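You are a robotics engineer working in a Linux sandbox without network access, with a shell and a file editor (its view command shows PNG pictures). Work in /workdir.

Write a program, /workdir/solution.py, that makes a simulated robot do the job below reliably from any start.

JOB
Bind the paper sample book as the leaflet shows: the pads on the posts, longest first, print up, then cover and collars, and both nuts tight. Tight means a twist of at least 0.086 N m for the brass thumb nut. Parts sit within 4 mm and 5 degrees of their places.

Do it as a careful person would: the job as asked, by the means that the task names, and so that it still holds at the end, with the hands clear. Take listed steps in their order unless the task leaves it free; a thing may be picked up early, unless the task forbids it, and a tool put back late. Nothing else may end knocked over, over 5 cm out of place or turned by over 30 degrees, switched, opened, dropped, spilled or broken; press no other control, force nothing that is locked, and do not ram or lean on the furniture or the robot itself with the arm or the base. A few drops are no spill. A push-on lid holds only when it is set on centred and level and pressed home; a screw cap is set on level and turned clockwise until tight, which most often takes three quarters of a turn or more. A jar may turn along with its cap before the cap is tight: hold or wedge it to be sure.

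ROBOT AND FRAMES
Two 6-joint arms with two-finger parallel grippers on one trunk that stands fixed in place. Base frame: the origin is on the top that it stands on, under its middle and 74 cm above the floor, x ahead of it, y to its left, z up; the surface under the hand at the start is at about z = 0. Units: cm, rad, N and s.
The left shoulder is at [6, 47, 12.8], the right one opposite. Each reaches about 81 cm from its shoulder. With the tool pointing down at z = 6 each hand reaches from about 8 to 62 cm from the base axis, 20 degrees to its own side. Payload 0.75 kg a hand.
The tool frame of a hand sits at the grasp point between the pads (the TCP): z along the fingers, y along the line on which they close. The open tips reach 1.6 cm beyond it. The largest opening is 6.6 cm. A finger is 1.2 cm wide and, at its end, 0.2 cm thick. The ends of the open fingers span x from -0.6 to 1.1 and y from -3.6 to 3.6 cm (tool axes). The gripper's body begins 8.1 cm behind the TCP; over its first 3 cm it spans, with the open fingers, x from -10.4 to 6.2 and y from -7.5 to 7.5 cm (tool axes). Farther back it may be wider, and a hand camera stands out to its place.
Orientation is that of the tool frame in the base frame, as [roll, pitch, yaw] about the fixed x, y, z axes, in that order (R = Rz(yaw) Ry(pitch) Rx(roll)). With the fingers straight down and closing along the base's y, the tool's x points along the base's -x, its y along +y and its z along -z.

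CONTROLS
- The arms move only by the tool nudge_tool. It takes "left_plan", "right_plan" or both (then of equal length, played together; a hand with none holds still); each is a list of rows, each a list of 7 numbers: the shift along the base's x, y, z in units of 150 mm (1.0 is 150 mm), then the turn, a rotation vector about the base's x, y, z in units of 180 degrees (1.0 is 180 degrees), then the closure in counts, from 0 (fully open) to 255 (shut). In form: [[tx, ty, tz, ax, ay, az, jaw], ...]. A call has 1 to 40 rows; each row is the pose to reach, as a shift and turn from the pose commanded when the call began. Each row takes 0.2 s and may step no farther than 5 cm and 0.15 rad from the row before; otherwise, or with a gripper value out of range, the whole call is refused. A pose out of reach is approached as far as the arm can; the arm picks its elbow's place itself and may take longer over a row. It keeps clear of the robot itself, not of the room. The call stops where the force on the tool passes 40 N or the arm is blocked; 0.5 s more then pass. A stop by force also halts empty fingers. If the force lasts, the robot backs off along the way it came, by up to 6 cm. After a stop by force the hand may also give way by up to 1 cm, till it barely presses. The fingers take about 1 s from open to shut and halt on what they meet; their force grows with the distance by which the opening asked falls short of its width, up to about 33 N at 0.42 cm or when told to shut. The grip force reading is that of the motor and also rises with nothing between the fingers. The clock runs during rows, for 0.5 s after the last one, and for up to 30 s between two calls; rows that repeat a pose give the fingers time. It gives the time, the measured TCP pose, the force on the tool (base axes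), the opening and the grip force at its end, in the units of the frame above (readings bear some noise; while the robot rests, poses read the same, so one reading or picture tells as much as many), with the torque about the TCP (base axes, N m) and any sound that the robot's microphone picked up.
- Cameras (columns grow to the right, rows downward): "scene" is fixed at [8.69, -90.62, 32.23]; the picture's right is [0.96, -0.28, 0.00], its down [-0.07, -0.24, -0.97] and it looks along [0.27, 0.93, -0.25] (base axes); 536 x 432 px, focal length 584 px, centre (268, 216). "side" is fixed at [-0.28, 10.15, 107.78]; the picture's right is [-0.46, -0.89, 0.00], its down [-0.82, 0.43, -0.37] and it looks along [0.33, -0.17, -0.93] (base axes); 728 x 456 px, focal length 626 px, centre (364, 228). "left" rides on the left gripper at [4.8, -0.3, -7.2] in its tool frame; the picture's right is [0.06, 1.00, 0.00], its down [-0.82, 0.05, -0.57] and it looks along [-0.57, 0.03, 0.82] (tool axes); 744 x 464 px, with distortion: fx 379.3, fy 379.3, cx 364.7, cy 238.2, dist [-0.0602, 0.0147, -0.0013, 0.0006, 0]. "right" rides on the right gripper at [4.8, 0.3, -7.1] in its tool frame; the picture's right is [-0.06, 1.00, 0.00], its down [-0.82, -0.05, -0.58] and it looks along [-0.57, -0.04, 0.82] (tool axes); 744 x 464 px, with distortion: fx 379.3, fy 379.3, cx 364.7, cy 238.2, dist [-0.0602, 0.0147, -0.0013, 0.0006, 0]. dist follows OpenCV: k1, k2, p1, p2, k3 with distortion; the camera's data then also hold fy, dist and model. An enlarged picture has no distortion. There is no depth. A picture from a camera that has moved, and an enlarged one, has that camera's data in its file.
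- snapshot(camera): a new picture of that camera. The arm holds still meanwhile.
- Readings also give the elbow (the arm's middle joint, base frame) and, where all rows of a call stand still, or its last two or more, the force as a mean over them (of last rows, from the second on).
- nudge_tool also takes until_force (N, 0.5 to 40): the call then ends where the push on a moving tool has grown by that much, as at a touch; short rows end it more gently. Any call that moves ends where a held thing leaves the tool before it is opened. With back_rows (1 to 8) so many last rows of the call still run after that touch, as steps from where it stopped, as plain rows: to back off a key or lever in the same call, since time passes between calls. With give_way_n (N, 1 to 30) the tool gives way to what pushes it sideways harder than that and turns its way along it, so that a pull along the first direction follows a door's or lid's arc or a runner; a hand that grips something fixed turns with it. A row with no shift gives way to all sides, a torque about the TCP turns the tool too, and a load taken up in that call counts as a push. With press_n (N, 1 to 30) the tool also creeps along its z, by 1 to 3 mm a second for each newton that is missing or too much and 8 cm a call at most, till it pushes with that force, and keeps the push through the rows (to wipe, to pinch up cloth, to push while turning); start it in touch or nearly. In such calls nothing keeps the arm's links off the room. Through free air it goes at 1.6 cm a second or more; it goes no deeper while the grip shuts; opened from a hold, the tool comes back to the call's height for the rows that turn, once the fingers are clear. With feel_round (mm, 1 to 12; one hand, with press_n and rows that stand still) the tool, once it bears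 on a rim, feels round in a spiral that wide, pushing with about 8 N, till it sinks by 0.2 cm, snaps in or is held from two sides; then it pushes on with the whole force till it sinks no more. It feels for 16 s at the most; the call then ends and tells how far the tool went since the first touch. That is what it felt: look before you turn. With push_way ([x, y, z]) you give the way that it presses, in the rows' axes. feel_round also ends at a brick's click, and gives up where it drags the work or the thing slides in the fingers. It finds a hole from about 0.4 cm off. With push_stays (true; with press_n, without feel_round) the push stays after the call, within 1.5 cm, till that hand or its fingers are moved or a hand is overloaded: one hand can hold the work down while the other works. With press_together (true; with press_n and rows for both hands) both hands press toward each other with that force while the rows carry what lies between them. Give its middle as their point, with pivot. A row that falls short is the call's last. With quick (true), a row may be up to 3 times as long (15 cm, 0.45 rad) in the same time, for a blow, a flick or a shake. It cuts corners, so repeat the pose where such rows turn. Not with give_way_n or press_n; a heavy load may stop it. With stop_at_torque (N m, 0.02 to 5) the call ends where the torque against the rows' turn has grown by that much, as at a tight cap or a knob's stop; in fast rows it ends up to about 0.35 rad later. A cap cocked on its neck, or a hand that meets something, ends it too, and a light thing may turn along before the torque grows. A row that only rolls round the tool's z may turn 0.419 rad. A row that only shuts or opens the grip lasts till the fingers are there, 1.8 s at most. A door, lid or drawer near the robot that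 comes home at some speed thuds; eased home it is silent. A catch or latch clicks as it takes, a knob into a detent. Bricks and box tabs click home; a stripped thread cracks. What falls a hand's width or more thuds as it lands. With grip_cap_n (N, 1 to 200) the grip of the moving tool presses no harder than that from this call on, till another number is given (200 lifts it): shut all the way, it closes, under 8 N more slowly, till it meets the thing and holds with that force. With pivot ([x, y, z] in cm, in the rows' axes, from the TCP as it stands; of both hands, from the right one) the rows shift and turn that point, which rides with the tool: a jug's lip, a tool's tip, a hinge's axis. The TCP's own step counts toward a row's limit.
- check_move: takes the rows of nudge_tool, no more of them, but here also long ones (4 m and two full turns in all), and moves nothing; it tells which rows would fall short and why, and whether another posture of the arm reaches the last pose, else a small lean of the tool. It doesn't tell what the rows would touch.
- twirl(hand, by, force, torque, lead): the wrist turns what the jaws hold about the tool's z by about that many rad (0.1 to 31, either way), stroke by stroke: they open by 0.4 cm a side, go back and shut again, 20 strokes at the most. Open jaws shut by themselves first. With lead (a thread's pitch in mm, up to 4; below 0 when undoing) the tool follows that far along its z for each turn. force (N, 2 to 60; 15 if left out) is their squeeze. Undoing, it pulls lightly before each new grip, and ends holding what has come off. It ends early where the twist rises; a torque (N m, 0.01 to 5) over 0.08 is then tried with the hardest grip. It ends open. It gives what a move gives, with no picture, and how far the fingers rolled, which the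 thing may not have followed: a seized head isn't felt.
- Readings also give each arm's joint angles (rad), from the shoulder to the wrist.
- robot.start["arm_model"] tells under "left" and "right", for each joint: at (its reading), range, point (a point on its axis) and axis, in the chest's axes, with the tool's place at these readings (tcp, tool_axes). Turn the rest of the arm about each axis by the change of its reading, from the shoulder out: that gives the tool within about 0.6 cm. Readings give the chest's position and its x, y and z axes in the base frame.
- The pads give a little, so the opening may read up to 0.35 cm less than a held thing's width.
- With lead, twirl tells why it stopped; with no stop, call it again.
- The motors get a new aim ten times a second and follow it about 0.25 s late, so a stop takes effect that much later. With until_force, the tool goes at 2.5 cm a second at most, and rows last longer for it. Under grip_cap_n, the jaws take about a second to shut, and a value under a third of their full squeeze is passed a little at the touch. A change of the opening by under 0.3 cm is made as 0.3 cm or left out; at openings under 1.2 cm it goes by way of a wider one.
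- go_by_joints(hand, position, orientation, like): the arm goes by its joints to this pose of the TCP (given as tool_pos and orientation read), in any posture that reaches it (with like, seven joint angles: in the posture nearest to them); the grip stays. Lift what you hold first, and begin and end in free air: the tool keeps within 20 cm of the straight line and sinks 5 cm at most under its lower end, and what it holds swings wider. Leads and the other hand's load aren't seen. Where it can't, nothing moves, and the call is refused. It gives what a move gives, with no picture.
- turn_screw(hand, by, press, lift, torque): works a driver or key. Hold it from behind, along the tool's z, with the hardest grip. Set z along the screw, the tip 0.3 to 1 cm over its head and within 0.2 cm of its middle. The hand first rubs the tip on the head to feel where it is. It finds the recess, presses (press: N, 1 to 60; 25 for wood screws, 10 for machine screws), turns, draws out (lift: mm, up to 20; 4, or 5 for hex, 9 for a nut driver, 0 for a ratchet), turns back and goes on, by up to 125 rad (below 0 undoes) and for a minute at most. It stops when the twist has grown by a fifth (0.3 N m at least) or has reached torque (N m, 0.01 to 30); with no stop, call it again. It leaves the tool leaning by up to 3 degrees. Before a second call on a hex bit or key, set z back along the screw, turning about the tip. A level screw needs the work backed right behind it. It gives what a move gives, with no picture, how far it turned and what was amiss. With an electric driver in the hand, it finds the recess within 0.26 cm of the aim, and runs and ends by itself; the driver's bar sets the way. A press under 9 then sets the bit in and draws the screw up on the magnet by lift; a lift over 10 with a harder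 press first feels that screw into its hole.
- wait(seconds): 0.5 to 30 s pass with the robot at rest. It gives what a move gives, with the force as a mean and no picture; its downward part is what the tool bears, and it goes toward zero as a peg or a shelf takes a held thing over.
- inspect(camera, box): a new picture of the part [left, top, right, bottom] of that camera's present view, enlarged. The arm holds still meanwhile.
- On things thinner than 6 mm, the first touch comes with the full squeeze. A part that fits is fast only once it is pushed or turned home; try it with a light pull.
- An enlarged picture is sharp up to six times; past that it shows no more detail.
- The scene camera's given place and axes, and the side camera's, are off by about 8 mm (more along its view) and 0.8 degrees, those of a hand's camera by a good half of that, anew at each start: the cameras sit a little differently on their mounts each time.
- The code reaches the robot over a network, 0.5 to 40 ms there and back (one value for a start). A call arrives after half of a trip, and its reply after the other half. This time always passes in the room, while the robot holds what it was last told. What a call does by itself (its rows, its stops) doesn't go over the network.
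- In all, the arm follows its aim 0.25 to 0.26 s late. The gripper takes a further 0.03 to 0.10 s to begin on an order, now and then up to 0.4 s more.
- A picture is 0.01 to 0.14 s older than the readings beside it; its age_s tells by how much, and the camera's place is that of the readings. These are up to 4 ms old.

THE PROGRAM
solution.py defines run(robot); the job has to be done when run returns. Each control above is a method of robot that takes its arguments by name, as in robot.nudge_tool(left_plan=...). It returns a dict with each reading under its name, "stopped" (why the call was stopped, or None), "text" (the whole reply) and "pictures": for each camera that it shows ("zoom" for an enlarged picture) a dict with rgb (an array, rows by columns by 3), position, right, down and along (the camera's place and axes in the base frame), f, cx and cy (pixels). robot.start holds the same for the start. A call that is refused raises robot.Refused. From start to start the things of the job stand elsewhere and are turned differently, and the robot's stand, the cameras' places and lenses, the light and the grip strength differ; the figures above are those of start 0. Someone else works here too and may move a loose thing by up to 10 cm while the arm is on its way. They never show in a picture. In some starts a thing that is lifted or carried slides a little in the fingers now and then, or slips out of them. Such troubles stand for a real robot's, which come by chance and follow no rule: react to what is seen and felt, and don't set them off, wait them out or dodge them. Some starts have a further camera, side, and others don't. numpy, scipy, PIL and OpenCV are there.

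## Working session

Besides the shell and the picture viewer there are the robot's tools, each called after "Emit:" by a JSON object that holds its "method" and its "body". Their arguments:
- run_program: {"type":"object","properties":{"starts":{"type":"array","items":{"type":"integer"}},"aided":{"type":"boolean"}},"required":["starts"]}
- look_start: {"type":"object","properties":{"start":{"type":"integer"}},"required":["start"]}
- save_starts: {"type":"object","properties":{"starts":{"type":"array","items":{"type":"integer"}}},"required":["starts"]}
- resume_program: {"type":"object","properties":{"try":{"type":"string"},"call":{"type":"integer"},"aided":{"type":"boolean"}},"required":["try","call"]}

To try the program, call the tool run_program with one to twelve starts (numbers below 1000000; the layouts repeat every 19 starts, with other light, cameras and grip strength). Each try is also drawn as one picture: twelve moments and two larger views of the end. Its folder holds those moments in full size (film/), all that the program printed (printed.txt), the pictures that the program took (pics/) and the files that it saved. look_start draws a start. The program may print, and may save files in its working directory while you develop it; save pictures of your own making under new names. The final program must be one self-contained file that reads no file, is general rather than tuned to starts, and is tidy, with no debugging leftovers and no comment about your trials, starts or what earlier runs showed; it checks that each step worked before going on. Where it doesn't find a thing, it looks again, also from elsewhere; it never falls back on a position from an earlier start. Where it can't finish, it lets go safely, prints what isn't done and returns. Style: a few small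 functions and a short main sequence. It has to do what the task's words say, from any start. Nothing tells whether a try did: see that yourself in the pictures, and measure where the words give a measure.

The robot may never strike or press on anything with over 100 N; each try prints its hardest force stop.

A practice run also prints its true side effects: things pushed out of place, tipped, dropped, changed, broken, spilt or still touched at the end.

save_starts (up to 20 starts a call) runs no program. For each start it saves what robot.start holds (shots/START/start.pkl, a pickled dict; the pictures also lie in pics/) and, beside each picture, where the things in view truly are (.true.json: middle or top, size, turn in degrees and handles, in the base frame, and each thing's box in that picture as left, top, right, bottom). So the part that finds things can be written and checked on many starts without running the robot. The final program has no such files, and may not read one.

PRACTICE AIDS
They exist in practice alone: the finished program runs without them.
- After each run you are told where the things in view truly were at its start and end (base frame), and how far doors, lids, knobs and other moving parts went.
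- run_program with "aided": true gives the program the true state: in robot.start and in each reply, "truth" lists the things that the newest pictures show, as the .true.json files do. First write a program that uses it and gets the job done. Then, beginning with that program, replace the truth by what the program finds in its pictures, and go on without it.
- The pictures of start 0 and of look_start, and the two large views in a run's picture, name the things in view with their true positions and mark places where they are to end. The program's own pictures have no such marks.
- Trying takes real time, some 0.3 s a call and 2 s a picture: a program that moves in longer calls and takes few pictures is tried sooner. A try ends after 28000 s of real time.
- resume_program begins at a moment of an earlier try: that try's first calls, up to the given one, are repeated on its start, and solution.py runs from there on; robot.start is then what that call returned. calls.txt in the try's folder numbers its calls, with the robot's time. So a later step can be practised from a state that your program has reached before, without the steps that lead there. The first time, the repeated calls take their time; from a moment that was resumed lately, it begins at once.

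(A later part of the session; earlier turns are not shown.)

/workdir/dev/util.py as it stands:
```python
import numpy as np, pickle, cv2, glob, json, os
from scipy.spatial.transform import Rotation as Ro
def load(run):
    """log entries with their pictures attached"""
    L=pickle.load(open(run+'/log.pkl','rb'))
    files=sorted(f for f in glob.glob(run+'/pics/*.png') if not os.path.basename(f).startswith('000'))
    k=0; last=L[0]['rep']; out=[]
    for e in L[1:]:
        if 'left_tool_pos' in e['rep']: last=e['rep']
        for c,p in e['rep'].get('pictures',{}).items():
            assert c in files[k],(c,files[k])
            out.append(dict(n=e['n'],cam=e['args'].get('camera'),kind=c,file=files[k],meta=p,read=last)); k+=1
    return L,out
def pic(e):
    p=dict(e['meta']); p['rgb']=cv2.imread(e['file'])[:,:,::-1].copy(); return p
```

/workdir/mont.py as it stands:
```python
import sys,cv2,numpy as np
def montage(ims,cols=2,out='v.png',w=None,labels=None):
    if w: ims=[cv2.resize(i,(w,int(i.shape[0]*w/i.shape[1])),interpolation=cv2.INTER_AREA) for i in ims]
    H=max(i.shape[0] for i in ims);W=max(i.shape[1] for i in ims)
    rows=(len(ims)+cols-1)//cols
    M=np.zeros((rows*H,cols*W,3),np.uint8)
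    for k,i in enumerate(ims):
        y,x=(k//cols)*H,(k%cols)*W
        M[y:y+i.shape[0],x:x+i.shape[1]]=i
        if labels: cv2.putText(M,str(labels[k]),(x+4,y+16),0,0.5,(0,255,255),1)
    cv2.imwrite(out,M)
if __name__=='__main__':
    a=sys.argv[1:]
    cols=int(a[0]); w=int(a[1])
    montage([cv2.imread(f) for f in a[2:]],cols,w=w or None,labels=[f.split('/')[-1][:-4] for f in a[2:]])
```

```bash
cd /workdir; cat an3.py; cat tab.py; python3 tab.py | head -100
```

```text
import sys; sys.path.insert(0,'dev')
from util import *
from kin import *
from scipy.ndimage import map_coordinates
from scipy.optimize import least_squares
np.set_printoptions(precision=3,suppress=True,linewidth=200)
L,P=load('runs/005_start4')
def prep(p):
    im=p['rgb']
    if 'dist' in p:
        K=np.array([[p['f'],0,p['cx']-.5],[0,p['fy'],p['cy']-.5],[0,0,1]]); im=cv2.undistort(im,K,p['dist'])
    R=Ro.from_matrix(np.array([p['right'],p['down'],p['along']]).T).as_matrix()
    f=im.astype(np.float32)
    F=np.dstack([f.mean(2),(f[...,0]-f[...,2]),f[...,0]+f[...,1]-2*f[...,2]-0.5*f.mean(2)])
    dark=cv2.dilate(cv2.morphologyEx((f.max(2)<62).astype(np.uint8),cv2.MORPH_OPEN,np.ones((7,7),np.uint8)),np.ones((17,17),np.uint8))
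    return dict(im=im,F=F,dark=dark,f=p['f'],c=np.array([p['cx']-.5,p['cy']-.5]),R=R,p=np.array(p['position'],float))
def proj(v,X,R,p):
    Y=(X-p)@R; return Y[:,:2]/Y[:,2:]*v['f']+v['c']
def model(g,cam):
    pw,xf,xn,px,ps,pr,zt=g
    X=[];T=[];W=[]
    def line(a,b,n,w,skip=None):
        a=np.array(a,float);b=np.array(b,float)
        for t in (np.arange(n)+.5)/n:
            X.append(a+t*(b-a));T.append((b-a)/np.linalg.norm(b-a));W.append(w)
    def rect(x0,x1,h,w):
        line((x0,-h,zt),(x1,-h,zt),30,w);line((x1,h,zt),(x0,h,zt),30,w)
        line((x1,-1,zt),(x1,1,zt),12,w);line((x0,h,zt),(x0,-h,zt),12,w)
    rect(xn,xf,pw,(0,1,0)); rect(20.9,41.7,2.8,(-1,0,0))
    for s in (-1,1):
        c=np.array([px,s*ps,0]);d=c-cam;d[2]=0;D=np.linalg.norm(d);d/=D;n=np.array([-d[1],d[0],0])
        line(c-pr*n+[0,0,1.2],c-pr*n+[0,0,8.0],24,(0,0,-1));line(c+pr*n+[0,0,8.0],c+pr*n+[0,0,1.2],24,(0,0,-1))
        for a in np.radians([150,165,180,195,210]):
            X.append(c+pr*(np.cos(a)*d+np.sin(a)*n)+[0,0,zt]);T.append(-np.sin(a)*d+np.cos(a)*n);W.append((0,0,-1))
    return np.array(X),np.array(T),np.array(W,float)
def measure(v,X,T,W,R,p,w):
    u=proj(v,X,R,p);t=proj(v,X+.01*T,R,p)-u;t/=np.linalg.norm(t,axis=1)[:,None];n=np.c_[-t[:,1],t[:,0]]
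    s=np.arange(-w-1,w+1.01,.5)
    pts=u[:,None,None]+s[None,:,None,None]*n[:,None,None]+np.array([-1.5,-.5,.5,1.5])[None,None,:,None]*t[:,None,None]
    H,Wd=v['dark'].shape
    ok=(u[:,0]>w+3)&(u[:,0]<Wd-w-3)&(u[:,1]>w+3)&(u[:,1]<H-w-3)&(((X-p)@R)[:,2]>1)
    pr=cv2.remap(v['F'],pts.reshape(len(u),-1,2).astype(np.float32),None,cv2.INTER_LINEAR).reshape(len(u),len(s),4,3).mean(2)
    g=np.einsum('nsc,nc->ns',pr[:,2:]-pr[:,:-2],W); s=s[1:-1]
    g=cv2.GaussianBlur(g,(5,1),1)
    k=np.argmax(g,1).clip(1,len(s)-2);i=np.arange(len(u))
    a,b,c=g[i,k-1],g[i,k],g[i,k+1]
    off=s[k]+.5*np.clip(.5*(a-c)/(a-2*b+c-1e-9),-1,1)
    ui=u.round().astype(int); ok[ok]&=v['dark'][ui[ok,1],ui[ok,0]]==0
    ok&=(b>3)&(np.abs(off)<w)
    return ok,u+off[:,None]*n,n
def pose(v,x): return Ro.from_rotvec(x[:3]).as_matrix()@v['R'],v['p']+x[3:]+[0,10,0]
g=np.array([4.9,43.8,18.8,40.7,1.8,.25,.8])
V=[prep(pic(e)) for e in P]
xs=[np.r_[np.radians([-1.6,2.5,2.87]),.9,.06,.94] for v in V]
def fitone(v,x,ws):
    for w in ws:
        R,p=pose(v,x);X,T,W=model(g,p);ok,U,n=measure(v,X,T,W,R,p,w)
        r=least_squares(lambda x:((proj(v,X,*pose(v,x))-U)*n).sum(1)[ok],x,loss='cauchy',f_scale=max(.3,w/6));x=r.x
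    return x,r.fun
for i,v in enumerate(V):
    z=v['f']/379
    xs[i],f=fitone(v,xs[i],[int(k*z) for k in (14,14,8,5,3)]+[3])
idx=list(range(5,23))
for it in range(3):
    M=[]
    for i in idx:
        R,p=pose(V[i],xs[i]);X,T,W=model(g,p);M.append(measure(V[i],X,T,W,R,p,3))
    def res(z):
        gg=np.r_[z[:6],.8];o=[]
        for j,i in enumerate(idx):
            R,p=pose(V[i],z[6+6*j:12+6*j]);ok,U,n=M[j]
            o.append(((proj(V[i],model(gg,p)[0],R,p)-U)*n).sum(1)[ok])
        return np.concatenate(o)
    from scipy.sparse import lil_matrix
    S=lil_matrix((sum(m[0].sum() for m in M),6+6*len(idx)));k=0
    for j,m in enumerate(M): S[k:k+m[0].sum(),:6]=1;S[k:k+m[0].sum(),6+6*j:12+6*j]=1;k+=m[0].sum()
    r=least_squares(res,np.r_[g[:6],np.concatenate([xs[i] for i in idx])],loss='cauchy',f_scale=.4,jac_sparsity=S,x_scale='jac',max_nfev=25)
    g=np.r_[r.x[:6],.8];print(g,np.median(np.abs(r.fun)))
    for j,i in enumerate(idx): xs[i]=r.x[6+6*j:12+6*j]
out=[]
for i,v in enumerate(V):
    xs[i],f=fitone(v,xs[i],[3,2]);R,p=pose(v,xs[i]);p=p-[0,10,0]
    tp,tR,q=rd(P[i]['read'],'right')
    loc=v['R'].T@(tp+tR@[0,0,1.3]-v['p'])
    print(P[i]['n'],P[i]['kind'],len(f),'%.2f'%np.median(np.abs(f)),'rot',np.degrees(xs[i][:3]).round(2),'cam',xs[i][3:].round(2),'tip err',(R@loc+p-tp-tR@[0,0,1.3]).round(2),'tcp',tp)
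    out.append((P[i],R,p))
pickle.dump(out,open('fit5.pkl','wb'))
import json,glob,pickle,numpy as np
for s in range(19):
    T={}
    for f in sorted(glob.glob(f'shots/{s}/pics/*.true.json')):
        for t in json.load(open(f))['things']:
            T[(t['name'],tuple(t['centre']))]=t
    st=pickle.load(open(f'shots/{s}/start.pkl','rb'))
    print('==',s,list(st['pictures']),st['left_tool_pos'],st['right_tool_pos'],'scene',st['pictures']['scene']['position'], 'side',st['pictures'].get('side',{}).get('position'), st['chest position'])
    print('  '+'; '.join(f"{k[0].replace(' sample pad','')} {k[1][0]},{k[1][1]} {t['yaw']:.0f}"+(f" tilt{t['tilt']}" if t['tilt'] else '') for k,t in sorted(T.items())))
== 0 ['scene', 'right', 'left', 'side'] [34.99, 5.52, 21.2] [34.64, -37.64, 29.28] scene [  8.69 -90.62  32.23] side [ -0.28  10.15 107.78] [0.01, 0.01, 12.79]
  back board 31.3,0.0 -90; black 32.1,-36.9 -86; blue 31.2,26.6 -106; brass thumb nut 41.1,-45.1 -133; brass thumb nut 50.4,-6.5 -52; green 33.5,34.9 -106; leather cover 46.6,14.5 -90; orange 31.5,-28.3 -86; pink 46.6,23.1 -90; purple 35.9,43.2 -106; red 28.8,18.3 -106; ribbed rest 46.6,18.8 -90; steel collar 15.8,-6.3 -169; steel collar 46.6,-6.0 -32; teal 30.9,-19.7 -86; yellow 30.3,-11.2 -86
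== 1 ['scene', 'right', 'left', 'side'] [34.28, 9.14, 25.51] [32.79, -13.34, 21.34] scene [ 10.15 -77.49  42.84] side [  7.46  32.76 106.11] [0.01, 0.01, 12.79]
  back board 31.3,10.0 -90; black 20.6,-28.1 -97; blue 32.1,32.8 -90; brass thumb nut 43.5,-26.0 104; brass thumb nut 49.0,13.4 18; green 32.0,41.4 -90; leather cover 48.9,26.3 -88; orange 21.6,-19.6 -97; pink 48.6,34.9 -88; purple 32.0,50.0 -90; red 32.2,24.2 -90; ribbed rest 22.1,-15.3 -97; steel collar 33.7,17.2 -4; steel collar 34.2,-6.7 -125; teal 22.6,-11.1 -97; yellow 23.6,-2.5 -97
== 2 ['scene', 'right', 'left', 'side'] [35.19, 4.24, 21.19] [28.72, -20.8, 29.84] scene [-32.79 -53.56  55.54] side [  7.73  18.72 110.65] [0.01, 0.0, 12.82]
  back board 31.3,10.0 -90; black 25.1,-32.0 -109; blue 32.4,36.6 -97; brass thumb nut 29.7,0.6 -164; brass thumb nut 44.9,-21.1 88 tilt90; green 33.5,45.2 -97; leather cover 47.4,25.7 -92; orange 27.9,-23.8 -109; pink 47.7,34.3 -92; purple 34.5,53.7 -97; red 31.3,28.1 -97; ribbed rest 29.2,-19.8 -109; steel collar 20.1,3.0 -12 tilt180; steel collar 43.0,0.6 -57; teal 30.6,-15.7 -109; yellow 33.3,-7.5 -109
== 3 ['scene', 'right', 'left', 'side'] [34.58, 7.75, 21.23] [37.24, -19.05, 21.38] scene [  0.67 100.25  42.7 ] side [ -9.39  20.96 104.46] [-0.0, 0.01, 12.8]
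  back board 31.3,10.0 -90; black 23.1,-26.9 -87; blue 30.1,36.5 -108; brass thumb nut 39.3,-8.9 8; brass thumb nut 47.4,5.6 -34; green 32.8,44.7 -108; leather cover 48.0,23.9 -98; orange 22.7,-18.3 -87; peg board 47.0,-12.0 -90; pink 49.1,32.5 -98; purple 35.5,52.8 -108; red 27.5,28.3 -108; steel collar 22.2,19.7 120; steel collar 39.2,-30.7 83; teal 22.3,-9.7 -87; yellow 21.9,-1.1 -87
== 4 ['scene', 'right', 'left', 'side'] [39.64, 47.07, 25.62] [26.46, -38.01, 26.03] scene [ -5.6  -92.3   53.38] side [ -7.83  -8.09 112.3 ] [-0.01, -0.01, 12.81]
  black 30.4,-48.9 -93; blue 27.3,13.9 -81; brass thumb nut 21.2,-22.5 53; brass thumb nut 40.6,-38.4 -167; green 25.9,22.3 -81; leather cover 42.4,15.5 -126; orange 30.9,-40.3 -93; peg board 47.0,-32.0 -90; pink 47.5,22.5 -126; purple 24.5,30.8 -81; red 28.7,5.4 -81; ribbed rest 31.1,-36.0 -93; steel collar 43.7,-1.2 -132; steel collar 50.6,-53.8 -6; teal 31.3,-31.7 -93; yellow 31.8,-23.1 -93
== 5 ['scene', 'right', 'left', 'side'] [32.66, 13.83, 26.71] [32.19, -14.79, 21.32] scene [ 12.08 -84.02  35.78] side [ -5.04  33.42 143.14] [-0.0, 0.0, 12.8]
  black 27.6,-28.5 -79; blue 28.2,34.8 -91; brass thumb nut 48.7,13.7 -32; brass thumb nut 50.8,-23.9 81; green 28.4,43.4 -91; leather cover 44.0,23.0 -100; orange 25.9,-20.1 -79; peg board 47.0,-12.0 -90; pink 45.5,31.4 -100; purple 28.6,52.0 -91; red 27.9,26.2 -91; ribbed rest 25.1,-15.9 -79; steel collar 45.9,-35.0 -146; steel collar 54.8,-16.3 153; teal 24.3,-11.6 -79; yellow 22.7,-3.2 -79
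== 6 ['scene', 'right', 'left', 'side'] [33.88, 10.25, 21.28] [32.06, -15.1, 21.34] scene [65.21 92.61 35.56] side [  6.85  26.24 107.12] [-0.0, -0.0, 12.81]
  back board 31.3,10.0 -90; black 29.2,-27.1 -65; blue 26.5,33.4 -97; brass thumb nut 48.7,7.9 -162; brass thumb nut 49.1,-10.1 -40; green 27.5,41.9 -97; leather cover 49.6,20.7 -57; orange 25.5,-19.3 -65; pink 44.9,27.9 -57; purple 28.5,50.5 -97; red 25.4,24.9 -97; ribbed rest 23.7,-15.4 -65; steel collar 38.6,-10.6 171; steel collar 38.6,-0.1 6; teal 21.9,-11.5 -65; yellow 18.3,-3.7 -65
== 7 ['scene', 'right', 'left', 'side'] [29.05, -0.63, 21.12] [32.16, -34.87, 31.35] scene [  24.61 -104.08   45.27] side [-25.84  88.06  87.41] [0.02, 0.01, 12.79]
  back board 31.3,-10.0 -90; black 28.2,-51.5 -98; blue 19.2,13.1 -76; brass thumb nut 41.3,-26.2 -142; brass thumb nut 51.8,-23.4 -60; green 17.2,21.5 -76; leather cover 42.3,8.6 -107; orange 29.4,-43.0 -98; pink 44.9,16.8 -107; purple 15.2,29.8 -76; red 21.2,4.8 -76; ribbed rest 43.6,12.7 -107; steel collar 21.1,-25.4 -178; steel collar 52.8,-28.6 144; teal 30.5,-34.5 -98; yellow 31.7,-26.0 -98
== 8 ['scene', 'right', 'left', 'side'] [29.01, -0.22, 21.14] [27.79, -31.33, 32.31] scene [-10.33 -89.66  52.86] side [  1.58   5.39 105.4 ] [0.0, 0.01, 12.8]
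  back board 31.3,-10.0 -90; black 26.2,-52.3 -103; blue 27.5,12.0 -89; brass thumb nut 40.2,-18.0 -42; brass thumb nut 40.9,-37.3 61; green 27.3,20.6 -89; leather cover 43.9,8.1 -114; orange 28.1,-43.9 -103; pink 47.4,16.0 -114; purple 27.2,29.2 -89; red 27.6,3.4 -89; ribbed rest 27.4,16.3 -89; steel collar 35.0,-2.2 -100; steel collar 55.2,-40.3 179; teal 30.0,-35.5 -103; yellow 31.9,-27.1 -103
== 9 ['scene', 'right', 'left', 'side'] [34.78, 6.81, 21.14] [31.68, -27.32, 33.22] scene [ -3.36 -75.91  42.35] side [ 32.71 -11.04 109.19] [0.0, 0.01, 12.8]
  back board 31.3,10.0 -90; black 24.9,-29.6 -97; blue 25.5,30.8 -88; brass thumb nut 32.9,3.3 54; brass thumb nut 43.0,-25.5 -162; green 25.2,39.4 -88; leather cover 44.2,27.2 -102; orange 25.9,-21.1 -97; peg board 47.0,-12.0 -90; pink 45.9,35.6 -102; purple 24.8,48.0 -88; red 25.8,22.3 -88; steel collar 38.1,-31.3 58; steel collar 48.5,7.7 -34; teal 26.9,-12.5 -97; yellow 27.9,-4.0 -97
== 10 ['scene', 'right', 'left', 'side'] [39.62, 46.95, 24.0] [30.91, -32.95, 24.49] scene [ 12.69 -93.09  44.96] side [ 11.09  -0.6  113.05] [-0.01, -0.0, 12.81]
  black 29.7,-47.5 -92; blue 27.1,21.3 -85; brass thumb nut 23.7,-12.4 -66; brass thumb nut 50.4,-10.3 -175; green 26.3,29.8 -85; leather cover 45.2,15.4 -106; orange 30.0,-38.9 -92; peg board 47.0,-27.0 -90; pink 47.5,23.7 -106; purple 25.6,38.4 -85; red 27.8,12.7 -85; ribbed rest 30.2,-34.6 -92; steel collar 38.5,8.2 -104; steel collar 48.2,-1.9 160; teal 30.3,-30.3 -92; yellow 30.6,-21.7 -92
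== 11 ['scene', 'right', 'left', 'side'] [35.22, 4.09, 21.16] [30.98, -28.17, 32.28] scene [  0.12 -75.73  34.74] side [  9.79  -4.39 106.84] [-0.01, 0.0, 12.8]
  back board 31.3,10.0 -90; black 26.8,-29.0 -104; blue 30.0,33.4 -86; brass thumb nut 41.8,-23.5 -178; brass thumb nut 47.5,5.5 -68; green 29.4,42.0 -86; leather cover 49.2,24.1 -74; orange 28.9,-20.6 -104; peg board 47.0,-12.0 -90; pink 46.9,32.3 -74; purple 28.7,50.6 -86; red 30.7,24.8 -86; steel collar 46.4,-30.0 -79; steel collar 51.9,-17.5 12; teal 31.0,-12.3 -104; yellow 33.2,-4.0 -104
== 12 ['scene', 'right', 'left', 'side'] [35.19, 4.17, 21.13] [30.7, -17.7, 28.91] scene [-22.76 -65.7   43.48] side [ 20.73  30.53 146.77] [-0.0, -0.0, 12.81]
  back board 31.3,10.0 -90; black 24.6,-27.1 -104; blue 29.2,33.5 -104; brass thumb nut 47.8,9.9 -141; brass thumb nut 51.9,-25.4 143; green 31.3,41.9 -104; leather cover 44.2,28.2 -95; orange 26.7,-18.7 -104; peg board 47.0,-12.0 -90; pink 44.9,36.8 -95; purple 33.4,50.2 -104; red 27.1,25.2 -104; steel collar 46.1,1.6 104; steel collar 48.7,-30.1 -28; teal 28.8,-10.4 -104; yellow 30.9,-2.1 -104
== 13 ['scene', 'right', 'left', 'side'] [28.22, 6.82, 27.01] [29.24, -20.06, 30.07] scene [-28.43 -61.34  50.34] side [  7.91  11.08 111.08] [-0.01, 0.0, 12.8]
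  back board 31.3,10.0 -90; black 17.9,-29.0 -102; blue 20.9,32.2 -104; brass thumb nut 33.9,-17.3 -140; brass thumb nut 36.8,-23.1 -117; green 22.9,40.5 -104; leather cover 44.5,30.7 -110; orange 19.7,-20.6 -102; pink 47.5,38.8 -110; purple 25.0,48.9 -104; red 18.9,23.8 -104; ribbed rest 20.6,-16.4 -102; steel collar 45.4,20.6 37; steel collar 55.1,-24.0 -133; teal 21.4,-12.2 -102; yellow 23.2,-3.8 -102
== 14 ['scene', 'right', 'left', 'side'] [28.99, 1.67, 21.16] [33.07, -40.69, 31.09] scene [  3.38 -82.37  52.06] side [-18.97   0.84 135.77] [-0.01, 0.0, 12.8]
  back board 31.3,0.0 -90; black 27.5,-39.7 -96; blue 29.1,20.4 -72; brass thumb nut 27.3,-7.4 -165 tilt180; brass thumb nut 35.0,-6.6 114; green 26.5,28.6 -72; leather cover 43.9,12.1 -95; orange 28.5,-31.2 -96; pink 44.6,20.7 -95; purple 23.9,36.8 -72; red 31.7,12.2 -72; ribbed rest 44.3,16.4 -95; steel collar 43.1,-8.8 44; steel collar 52.1,6.3 34; teal 29.4,-22.6 -96; yellow 30.3,-14.1 -96
== 15 ['scene', 'right', 'left', 'side'] [39.62, 46.95, 25.21] [37.77, -45.58, 25.66] scene [  2.6  -88.39  37.39] side [ 28.44  -8.41 112.28] [0.01, -0.0, 12.8]
  black 29.9,-42.5 -98; blue 20.2,21.5 -109; brass thumb nut 20.5,-28.6 115; brass thumb nut 40.0,-32.4 32; card stock pack 66.0,-45.0 -87; green 23.0,29.7 -109; leather cover 40.6,16.3 -97; orange 31.1,-34.0 -98; pink 41.7,24.8 -97; purple 25.8,37.8 -109; red 17.3,13.4 -109; ribbed rest 31.7,-29.7 -98; steel collar 48.4,0.6 144; steel collar 53.5,-36.6 -66; teal 32.3,-25.5 -98; yellow 33.5,-17.0 -98
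== 16 ['scene', 'right', 'left', 'side'] [32.67, 13.78, 21.36] [31.1, -16.96, 23.48] scene [-9.00e-02  9.45e+01  3.99e+01] side [ -7.75 -13.07 139.67] [-0.01, 0.01, 12.81]
  back board 31.3,10.0 -90; black 24.6,-32.5 -98; blue 20.3,31.2 -102; brass thumb nut 32.6,21.0 -113; brass thumb nut 49.1,11.4 179; green 22.0,39.6 -102; leather cover 48.6,33.6 -52; orange 25.8,-24.0 -98; pink 43.3,40.5 -52; purple 23.7,48.1 -102; red 18.6,22.8 -102; ribbed rest 26.3,-19.7 -98; steel collar 29.0,0.7 0; steel collar 36.2,19.3 177; teal 26.9,-15.5 -98; yellow 28.1,-7.0 -98
== 17 ['scene', 'right', 'left', 'side'] [39.6, 47.09, 25.0] [30.03, -35.48, 25.55] scene [  6.41 -96.43  42.37] side [ 40.79  -3.69 116.29] [0.02, -0.02, 12.83]
  black 30.8,-51.5 -93; blue 22.1,14.8 -93; brass thumb nut 17.5,-20.2 -106; brass thumb nut 52.2,1.2 -108; green 22.6,23.4 -93; leather cover 40.2,13.1 -71; orange 31.2,-42.9 -93; peg board 47.0,-32.0 -90; pink 37.5,21.3 -71; purple 23.1,32.0 -93; red 21.6,6.2 -93; ribbed rest 31.4,-38.6 -93; steel collar 26.7,-1.7 -157; steel collar 51.0,-9.1 -11; teal 31.6,-34.3 -93; yellow 32.0,-25.7 -93
== 18 ['scene', 'right', 'left', 'side'] [39.68, 47.08, 27.76] [32.88, -40.81, 28.18] scene [-31.15  66.7   47.34] side [ 48.36   2.42 115.71] [-0.01, -0.0, 12.78]
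  black 32.8,-53.6 -91; blue 18.9,13.1 -88; brass thumb nut 16.0,-37.6 24; brass thumb nut 34.9,6.0 164; green 18.6,21.7 -88; leather cover 48.2,14.8 -61; orange 32.9,-45.0 -91; peg board 47.0,-32.0 -90; pink 44.0,22.3 -61; purple 18.2,30.3 -88; red 19.2,4.5 -88; ribbed rest 32.9,-40.7 -91; steel collar 49.4,1.0 -153; steel collar 52.5,-21.9 114; teal 33.0,-36.4 -91; yellow 33.1,-27.8 -91
```

View /workdir/start0/pics/000_side.png

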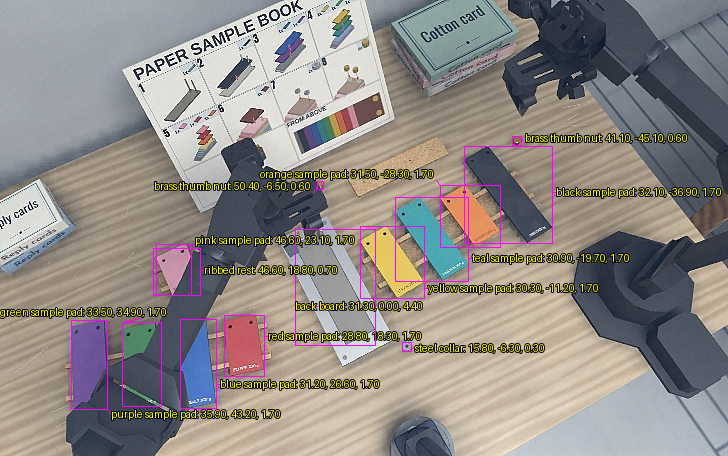

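```bash
cd /workdir; ls runs/005_start4/pics/*.png | tr '\n' ' '; ls runs/004_start4/pics/*.png | tr '\n' ' '; cat dev/exp2.py; cat shots/0/pics/000_side.true.json | head -60
```

```text
runs/005_start4/pics/000_left.png runs/005_start4/pics/000_right.png runs/005_start4/pics/000_scene.png runs/005_start4/pics/000_side.png runs/005_start4/pics/002_right.png runs/005_start4/pics/004_right.png runs/005_start4/pics/007_right.png runs/005_start4/pics/009_right.png runs/005_start4/pics/011_right.png runs/005_start4/pics/014_right.png runs/005_start4/pics/016_right.png runs/005_start4/pics/017_zoom.png runs/005_start4/pics/019_right.png runs/005_start4/pics/020_zoom.png runs/005_start4/pics/022_right.png runs/005_start4/pics/023_zoom.png runs/005_start4/pics/026_right.png runs/005_start4/pics/027_zoom.png runs/005_start4/pics/029_right.png runs/005_start4/pics/030_zoom.png runs/005_start4/pics/032_right.png runs/005_start4/pics/033_zoom.png runs/005_start4/pics/036_right.png runs/005_start4/pics/037_zoom.png runs/005_start4/pics/039_right.png runs/005_start4/pics/040_zoom.png runs/005_start4/pics/042_right.png runs/005_start4/pics/044_right.png runs/005_start4/pics/046_right.png runs/005_start4/pics/048_right.png runs/005_start4/pics/050_right.png runs/005_start4/pics/053_right.png runs/005_start4/pics/055_right.png runs/005_start4/pics/057_right.png runs/005_start4/pics/059_right.png runs/005_start4/pics/061_right.png runs/005_start4/pics/063_right.png runs/005_start4/pics/065_right.png runs/005_start4/pics/068_right.png runs/005_start4/pics/070_right.png runs/005_start4/pics/072_right.png runs/005_start4/pics/074_right.png runs/005_start4/pics/076_right.png runs/005_start4/pics/078_right.png runs/005_start4/pics/080_right.png runs/005_start4/pics/083_right.png runs/005_start4/pics/085_right.png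 runs/005_start4/pics/087_right.png runs/005_start4/pics/089_right.png runs/005_start4/pics/091_right.png runs/005_start4/pics/093_right.png runs/005_start4/pics/095_right.png runs/005_start4/pics/097_right.png runs/005_start4/pics/100_right.png runs/005_start4/pics/102_right.png runs/005_start4/pics/104_right.png runs/005_start4/pics/106_right.png runs/005_start4/pics/108_right.png runs/005_start4/pics/110_right.png runs/005_start4/pics/112_right.png runs/005_start4/pics/114_right.png runs/005_start4/pics/117_right.png runs/005_start4/pics/119_right.png runs/005_start4/pics/121_right.png runs/005_start4/pics/123_right.png runs/005_start4/pics/125_right.png runs/005_start4/pics/127_right.png runs/005_start4/pics/129_right.png runs/005_start4/pics/131_right.png runs/005_start4/pics/134_right.png runs/005_start4/pics/136_right.png runs/005_start4/pics/138_right.png runs/005_start4/pics/140_right.png runs/005_start4/pics/142_right.png runs/005_start4/pics/148_right.png runs/004_start4/pics/000_left.png runs/004_start4/pics/000_right.png runs/004_start4/pics/000_scene.png runs/004_start4/pics/000_side.png runs/004_start4/pics/001_zoom.png runs/004_start4/pics/002_zoom.png runs/004_start4/pics/003_zoom.png runs/004_start4/pics/004_zoom.png runs/004_start4/pics/005_zoom.png runs/004_start4/pics/006_zoom.png runs/004_start4/pics/007_zoom.png runs/004_start4/pics/008_zoom.png runs/004_start4/pics/009_zoom.png runs/004_start4/pics/010_right.png runs/004_start4/pics/012_zoom.png def run(robot):
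    robot=Log(robot)
    try: main(robot)
    finally: robot.save()
def main(robot):
    a=Arm(robot,'left');K=Kin(robot.start,'left')
    a.go([36,10,12],ori(),hold=4)
    robot.note('settle')
    for i in range(3): a.q=robot.wait(seconds=0.5)
    for i in range(3): a.rel([0,0,0],hold=2)
    for j in (60,0): a.jaw=j;a.rel([0,0,0],hold=2)
    def dq(d,hold=0):
        p,R,Jm=K.fk(rd(a.q,'left')[2],True);v=Jm@d
        a.rel(v[:3],v[3:],hold=hold)
    for j in range(5):
        robot.note(f'joint{j}')
        st=[.001,.003,.003,.002,.002][j]
        for sg,n in ((1,10),(-1,16),(1,14),(-1,4)):
            for i in range(n):
                d=np.zeros(6);d[j]=st*sg;dq(d)
    robot.note('big')
    for i in range(3):
        for d in ([0,0,-2],[0,0,2],[2,0,0],[-2,0,0]):
            a.rel(d); a.q=robot.wait(seconds=0.5)
{"time_s": 0.0, "things": [{"name": "black sample pad", "centre": [32.1, -36.9, 1.7], "size": [5.6, 20.0, 0.6], "yaw": -86.0, "tilt": 0, "foot_top_z": [1.4, 2.0], "box": [464, 146, 552, 243]}, {"name": "purple sample pad", "centre": [35.9, 43.2, 1.7], "size": [5.6, 18.5, 0.6], "yaw": -106.0, "tilt": 0, "foot_top_z": [1.4, 2.0], "box": [71, 320, 107, 409]}, {"name": "blue sample pad", "centre": [31.2, 26.6, 1.7], "size": [5.6, 17.0, 0.6], "yaw": -106.0, "tilt": 0, "foot_top_z": [1.4, 2.0], "box": [180, 319, 216, 408]}, {"name": "teal sample pad", "centre": [30.9, -19.7, 1.7], "size": [5.6, 15.5, 0.6], "yaw": -86.0, "tilt": 0, "foot_top_z": [1.4, 2.0], "box": [395, 197, 468, 281]}, {"name": "green sample pad", "centre": [33.5, 34.9, 1.7], "size": [5.6, 14.0, 0.6], "yaw": -106.0, "tilt": 0, "foot_top_z": [1.4, 2.0], "box": [122, 322, 161, 406]}, {"name": "yellow sample pad", "centre": [30.3, -11.2, 1.7], "size": [5.6, 12.5, 0.6], "yaw": -86.0, "tilt": 0, "foot_top_z":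 [1.4, 2.0], "box": [360, 226, 424, 298]}, {"name": "orange sample pad", "centre": [31.5, -28.3, 1.7], "size": [5.6, 11.0, 0.6], "yaw": -86.0, "tilt": 0, "foot_top_z": [1.4, 2.0], "box": [440, 185, 500, 247]}, {"name": "red sample pad", "centre": [28.8, 18.3, 1.7], "size": [5.6, 9.5, 0.6], "yaw": -106.0, "tilt": 0, "foot_top_z": [1.4, 2.0], "box": [224, 315, 264, 376]}, {"name": "pink sample pad", "centre": [46.6, 23.1, 1.7], "size": [5.6, 8.0, 0.6], "yaw": -90.0, "tilt": 0, "foot_top_z": [1.4, 2.0], "box": [156, 244, 191, 295]}, {"name": "leather cover", "centre": [46.6, 14.5, 1.7], "size": [5.6, 6.5, 0.5], "yaw": -90.0, "tilt": 0, "foot_top_z": [1.4, 1.9]}, {"name": "steel collar", "centre": [46.6, -6.0, 0.3], "size": [1.5, 1.5, 0.6], "yaw": -32.0, "tilt": 0, "foot_top_z": [0.0, 0.6]}, {"name": "steel collar", "centre": [15.8, -6.3, 0.3], "size": [1.5, 1.5, 0.6], "yaw": -169.0, "tilt": 0, "foot_top_z": [0.0, 0.6], "box": [402, 342, 411, 351]}, {"name": "brass thumb nut", "centre": [50.4, -6.5, 0.6], "size": [1.5, 1.5, 1.2], "yaw": -52.0, "tilt": 0, "foot_top_z": [0.0, 1.2], "box": [317, 181, 323, 189]}, {"name": "brass thumb nut", "centre": [41.1, -45.1, 0.6], "size": [1.5, 1.5, 1.2], "yaw": -133.0, "tilt": 0, "foot_top_z": [0.0, 1.2], "box": [512, 136, 521, 145]}, {"name": "back board", "centre": [31.3, 0.0, 4.4], "size": [5.6, 20.8, 7.9], "yaw": -90.0, "tilt": 0, "foot_top_z": [0.4, 8.3], "box": [295, 229, 375, 345]}, {"name": "ribbed rest", "centre": [46.6, 18.8, 0.7], "size": [17.2, 5.2, 1.4], "yaw": -90.0, "tilt": 0, "foot_top_z": [0.0, 1.4], "box": [153, 248, 200, 295]}]}
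```

```bash
cd /workdir; F=$(ls runs/005_start4/pics/*.png | grep -v 000_ | sed -n '1p;4p;7p;10p;14p;18p'); python3 mont.py 2 0 $F
```

```text
(no output)
```

View /workdir/v.png

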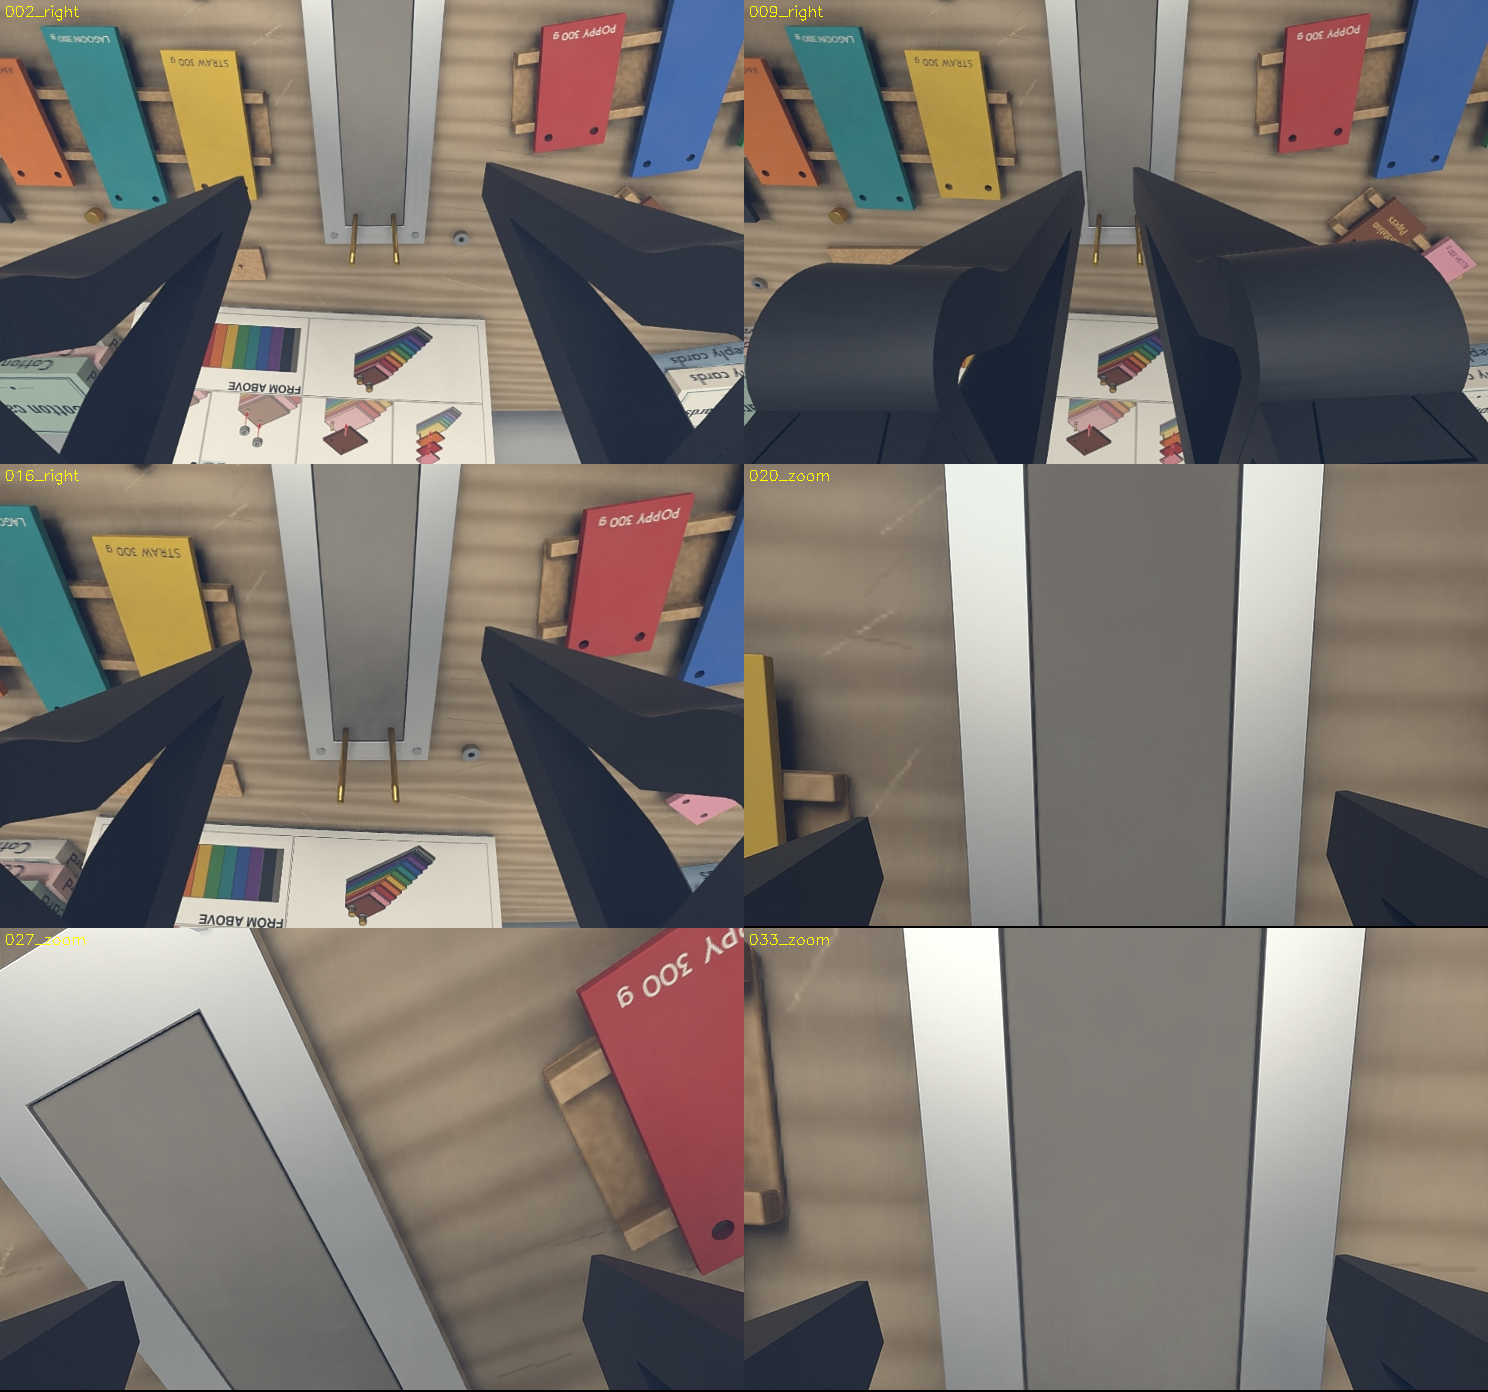

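```bash
cd /workdir; cat dev/exp3.py; echo ------; cat an6.py; python3 an6.py | tail -60; python3 -c "
import pickle
s=pickle.load(open('shots/0/start.pkl','rb'));print(s['arm_model']['left']); print(s.keys()); print({k:v for k,v in s['pictures']['left'].items() if k!='rgb'})"
```

```text
def run(robot):
    robot=Log(robot)
    try: main(robot)
    finally: robot.save()
def main(robot):
    a=Arm(robot,'left');K=Kin(robot.start,'left')
    rng=np.random.default_rng(1)
    def jrows(seq):
        p,R,Jm=K.fk(rd(a.q,'left')[2],True)
        rows=[[*map(float,(Jm@d)[:3]/15),*map(float,(Jm@d)[3:]/np.pi),a.jaw] for d in seq]
        a.q=robot.nudge_tool(left_plan=rows)
    def solve(err,js,ax):
        Jm=K.fk(rd(a.q,'left')[2],True)[2];d=np.zeros(6);d[js]=np.linalg.solve(Jm[np.ix_(ax,js)],err[ax]);return d
    def full(err):
        Jm=K.fk(rd(a.q,'left')[2],True)[2];return np.linalg.solve(Jm,np.r_[err,0,0,0])
    def alt(A,fr): return [np.array(A)*1e-3*f*(-1)**i for i,f in enumerate(fr)]
    S={
     'plain':lambda e:[full(e)]*2,
     'kick34':lambda e:[solve(e,[3,4],[0,1])+k for k in alt([0,0,0,20,20,0],[1,0,0])],
     'dith34':lambda e:[solve(e,[3,4],[0,1])+k for k in alt([0,0,0,20,20,0],[1,.75,.55,.4,.25,.1,0])],
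     'dith04':lambda e:[solve(e,[0,4],[0,1])+k for k in alt([8,0,0,0,20,0],[1,.75,.55,.4,.25,.1,0])],
     'dithall':lambda e:[full(e)+k for k in alt([8,40,-20,20,20,0],[1,.9,.8,.7,.6,.5,.4,.3,.2,.1,0])],
     'dith014':lambda e:[solve(e,[0,1,4],[0,1,2])+k for k in alt([8,40,0,0,20,0],[1,.9,.8,.7,.6,.5,.4,.3,.2,.1,0])],
    }
    for name,f in S.items():
        a.go([36,10,16],ori(),hold=1);a.go([36,10,11],ori(),hold=3)
        base=a.p;print(name)
        for t in range(6):
            tg=base+rng.uniform(-.25,.25,3);es=[]
            for it in range(5):
                jrows(f(tg-a.p));e=(a.p-tg)*10;es.append('%4.1f/%4.1f'%(np.hypot(*e[:2]),e[2]))
            print('   ',' '.join(es))
    a.go([36,10,16],ori(),hold=1);a.go([36,10,13],ori(),hold=3)
    print('shoulder down')
    for sg in (1,-1):
      for i in range(14):
        p0=a.p;jrows([np.array([0,.006*sg,0,0,0,0])]);print(((a.p-p0)*10).round(1).tolist(),end=' ')
      print()
------
import sys,os; sys.path.insert(0,'dev')
from util import *
from kin import *
np.set_printoptions(precision=3,suppress=True,linewidth=200,sign=' ',floatmode='fixed')
L,P=load('runs/005_start4')
K=Kin(L[0]['rep'],'right')
o=[]
for e in P:
    p,R,q=rd(e['read'],'right');m=e['meta'];Rc=np.array([m['right'],m['down'],m['along']]).T
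    o.append(np.r_[R.T@(m['position']-p),Ro.from_matrix(R.T@Rc).as_rotvec()])
o=np.array(o);print(o.mean(0),o.std(0));print(o[[0,5,8,10,12,14,18,30,50,60],:3].T)
for side in ('left','right'):
    o=[]
    for s in os.listdir('shots'):
        st=pickle.load(open(f'shots/{s}/start.pkl','rb'));p,R,q=rd(st,side);m=st['pictures'][side];Rc=np.array([m['right'],m['down'],m['along']]).T
        K=Kin(st,side)
        o.append(np.r_[R.T@(m['position']-p),Ro.from_matrix(R.T@Rc).as_rotvec(),K.R0.T@(m['position']-K.tcp)])
    o=np.array(o);print(side,o.mean(0),o.std(0))
def ray(p,u):
    return np.array(p['along'])+np.array(p['right'])*(u[0]-p['cx'])/p['f']+np.array(p['down'])*(u[1]-p['cy'])/p['f']
def at(p,u,z=0):
    d=ray(p,u);return p['position']+d*(z-p['position'][2])/d[2]
def atY(p,u,y):
    d=ray(p,u);return p['position']+d*(y-p['position'][1])/d[1]
p=pickle.load(open('shots/4/start.pkl','rb'))['pictures']['side']
print('4',at(p,(361,119)),at(p,(565,155)),'pole',at(p,(329,396)),at(p,(329,368)),'packs',at(p,(185,75)),at(p,(252,76)),at(p,(600,134)))
p=pickle.load(open('shots/7/start.pkl','rb'))['pictures']['side']
a,b=at(p,(207,268)),at(p,(305,182));print('7',a,b,atY(p,(124,142),a[1]),atY(p,(246,76),b[1]))
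p=pickle.load(open('shots/3/start.pkl','rb'))['pictures']['side'];print('3',at(p,(166,189)))
p=pickle.load(open('shots/2/start.pkl','rb'))['pictures']['side'];print('2',at(p,(188,205)))
[ 4.837  0.291 -7.137 -0.469 -0.499  1.575] [ 0.016  0.016  0.016  0.001  0.001  0.000]
[[ 4.842  4.826  4.827  4.823  4.828  4.832  4.849  4.838  4.828  4.869]
 [ 0.279  0.266  0.307  0.322  0.279  0.294  0.274  0.268  0.299  0.294]
 [-7.161 -7.132 -7.134 -7.121 -7.161 -7.133 -7.167 -7.109 -7.135 -7.170]]
left [ 4.744 -0.283 -7.134 -0.490 -0.462  1.460  4.749 -0.281 -7.132] [ 0.033  0.030  0.034  0.001  0.001  0.001  0.036  0.031  0.033]
right [ 4.756  0.288 -7.118 -0.469 -0.498  1.574  4.749  0.290 -7.114] [ 0.103  0.086  0.079  0.001  0.001  0.001  0.105  0.085  0.081]
4 [ 56.590   1.528   0.000] [ 54.073 -40.710   0.000] pole [ 0.602 -0.664  0.000] [ 5.409  0.102  0.000] packs [ 61.995  40.315   0.000] [ 63.730  26.070   0.000] [ 59.911 -47.719   0.000]
7 [ 52.470  13.502   0.000] [ 52.400 -25.426   0.000] [ 68.467  13.502  26.466] [ 67.650 -25.426  25.899]
3 [58.122 33.597 -0.000]
2 [ 54.579  26.232   0.000]
{'at': [0.96028, 0.59132, 0.0, 0.75102, 0.00035, 1.81322, 0.95906], 'range': [[-3.05433, 3.05433], [-1.81514, 1.22173], [0.0, 0.0], [0.03491, 3.10669], [-3.05433, 3.05433], [-1.8326, 2.19911], [-3.05433, 3.05433]], 'point': [[6.0, 47.0, -4.8], [6.0, 47.0, 0.0], [6.0, 47.0, 0.0], [18.42, 29.25, 21.59], [29.59, 13.28, 26.12], [35.17, 5.3, 28.38], [35.08, 5.42, 17.91]], 'axis': [[0.0, 0.0, -1.0], [0.8194, 0.5732, 0.0], [0.0, 0.0, 0.0], [0.8194, 0.5732, 0.0], [-0.5583, 0.7981, -0.2264], [0.8194, 0.5732, -0.0004], [0.0083, -0.0112, 0.9999]], 'slides': [False, False, False, False, False, False, False], 'tcp': [35.01, 5.53, 8.41], 'tool_axes': [[-1.0, 0.0006, 0.0075], [0.0006, 0.9999, 0.0112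], [-0.0075, 0.0112, -0.9999]]}
dict_keys(['stopped', 'text', 'time', 'left_tool_pos', 'left_orientation', 'left_wrist_force', 'left_moment', 'left_opening', 'left_grip_force', 'left_joint angles', 'left_elbow', 'right_tool_pos', 'right_orientation', 'right_wrist_force', 'right_moment', 'right_opening', 'right_grip_force', 'right_joint angles', 'right_elbow', 'chest position', 'chest axes', 'pictures', 'arm_model'])
{'position': array([30.36,  5.17, 28.39]), 'right': array([-0.0583,  0.9983,  0.0118]), 'down': array([0.8211, 0.0413, 0.5693]), 'along': array([ 0.5677,  0.0429, -0.8221]), 'f': 379.3, 'cx': 364.7, 'cy': 238.2, 'fy': 379.3, 'dist': array([-0.0602,  0.0147, -0.0013,  0.0006,  0.    ]), 'model': 'radial', 'age_s': 0.018}
```

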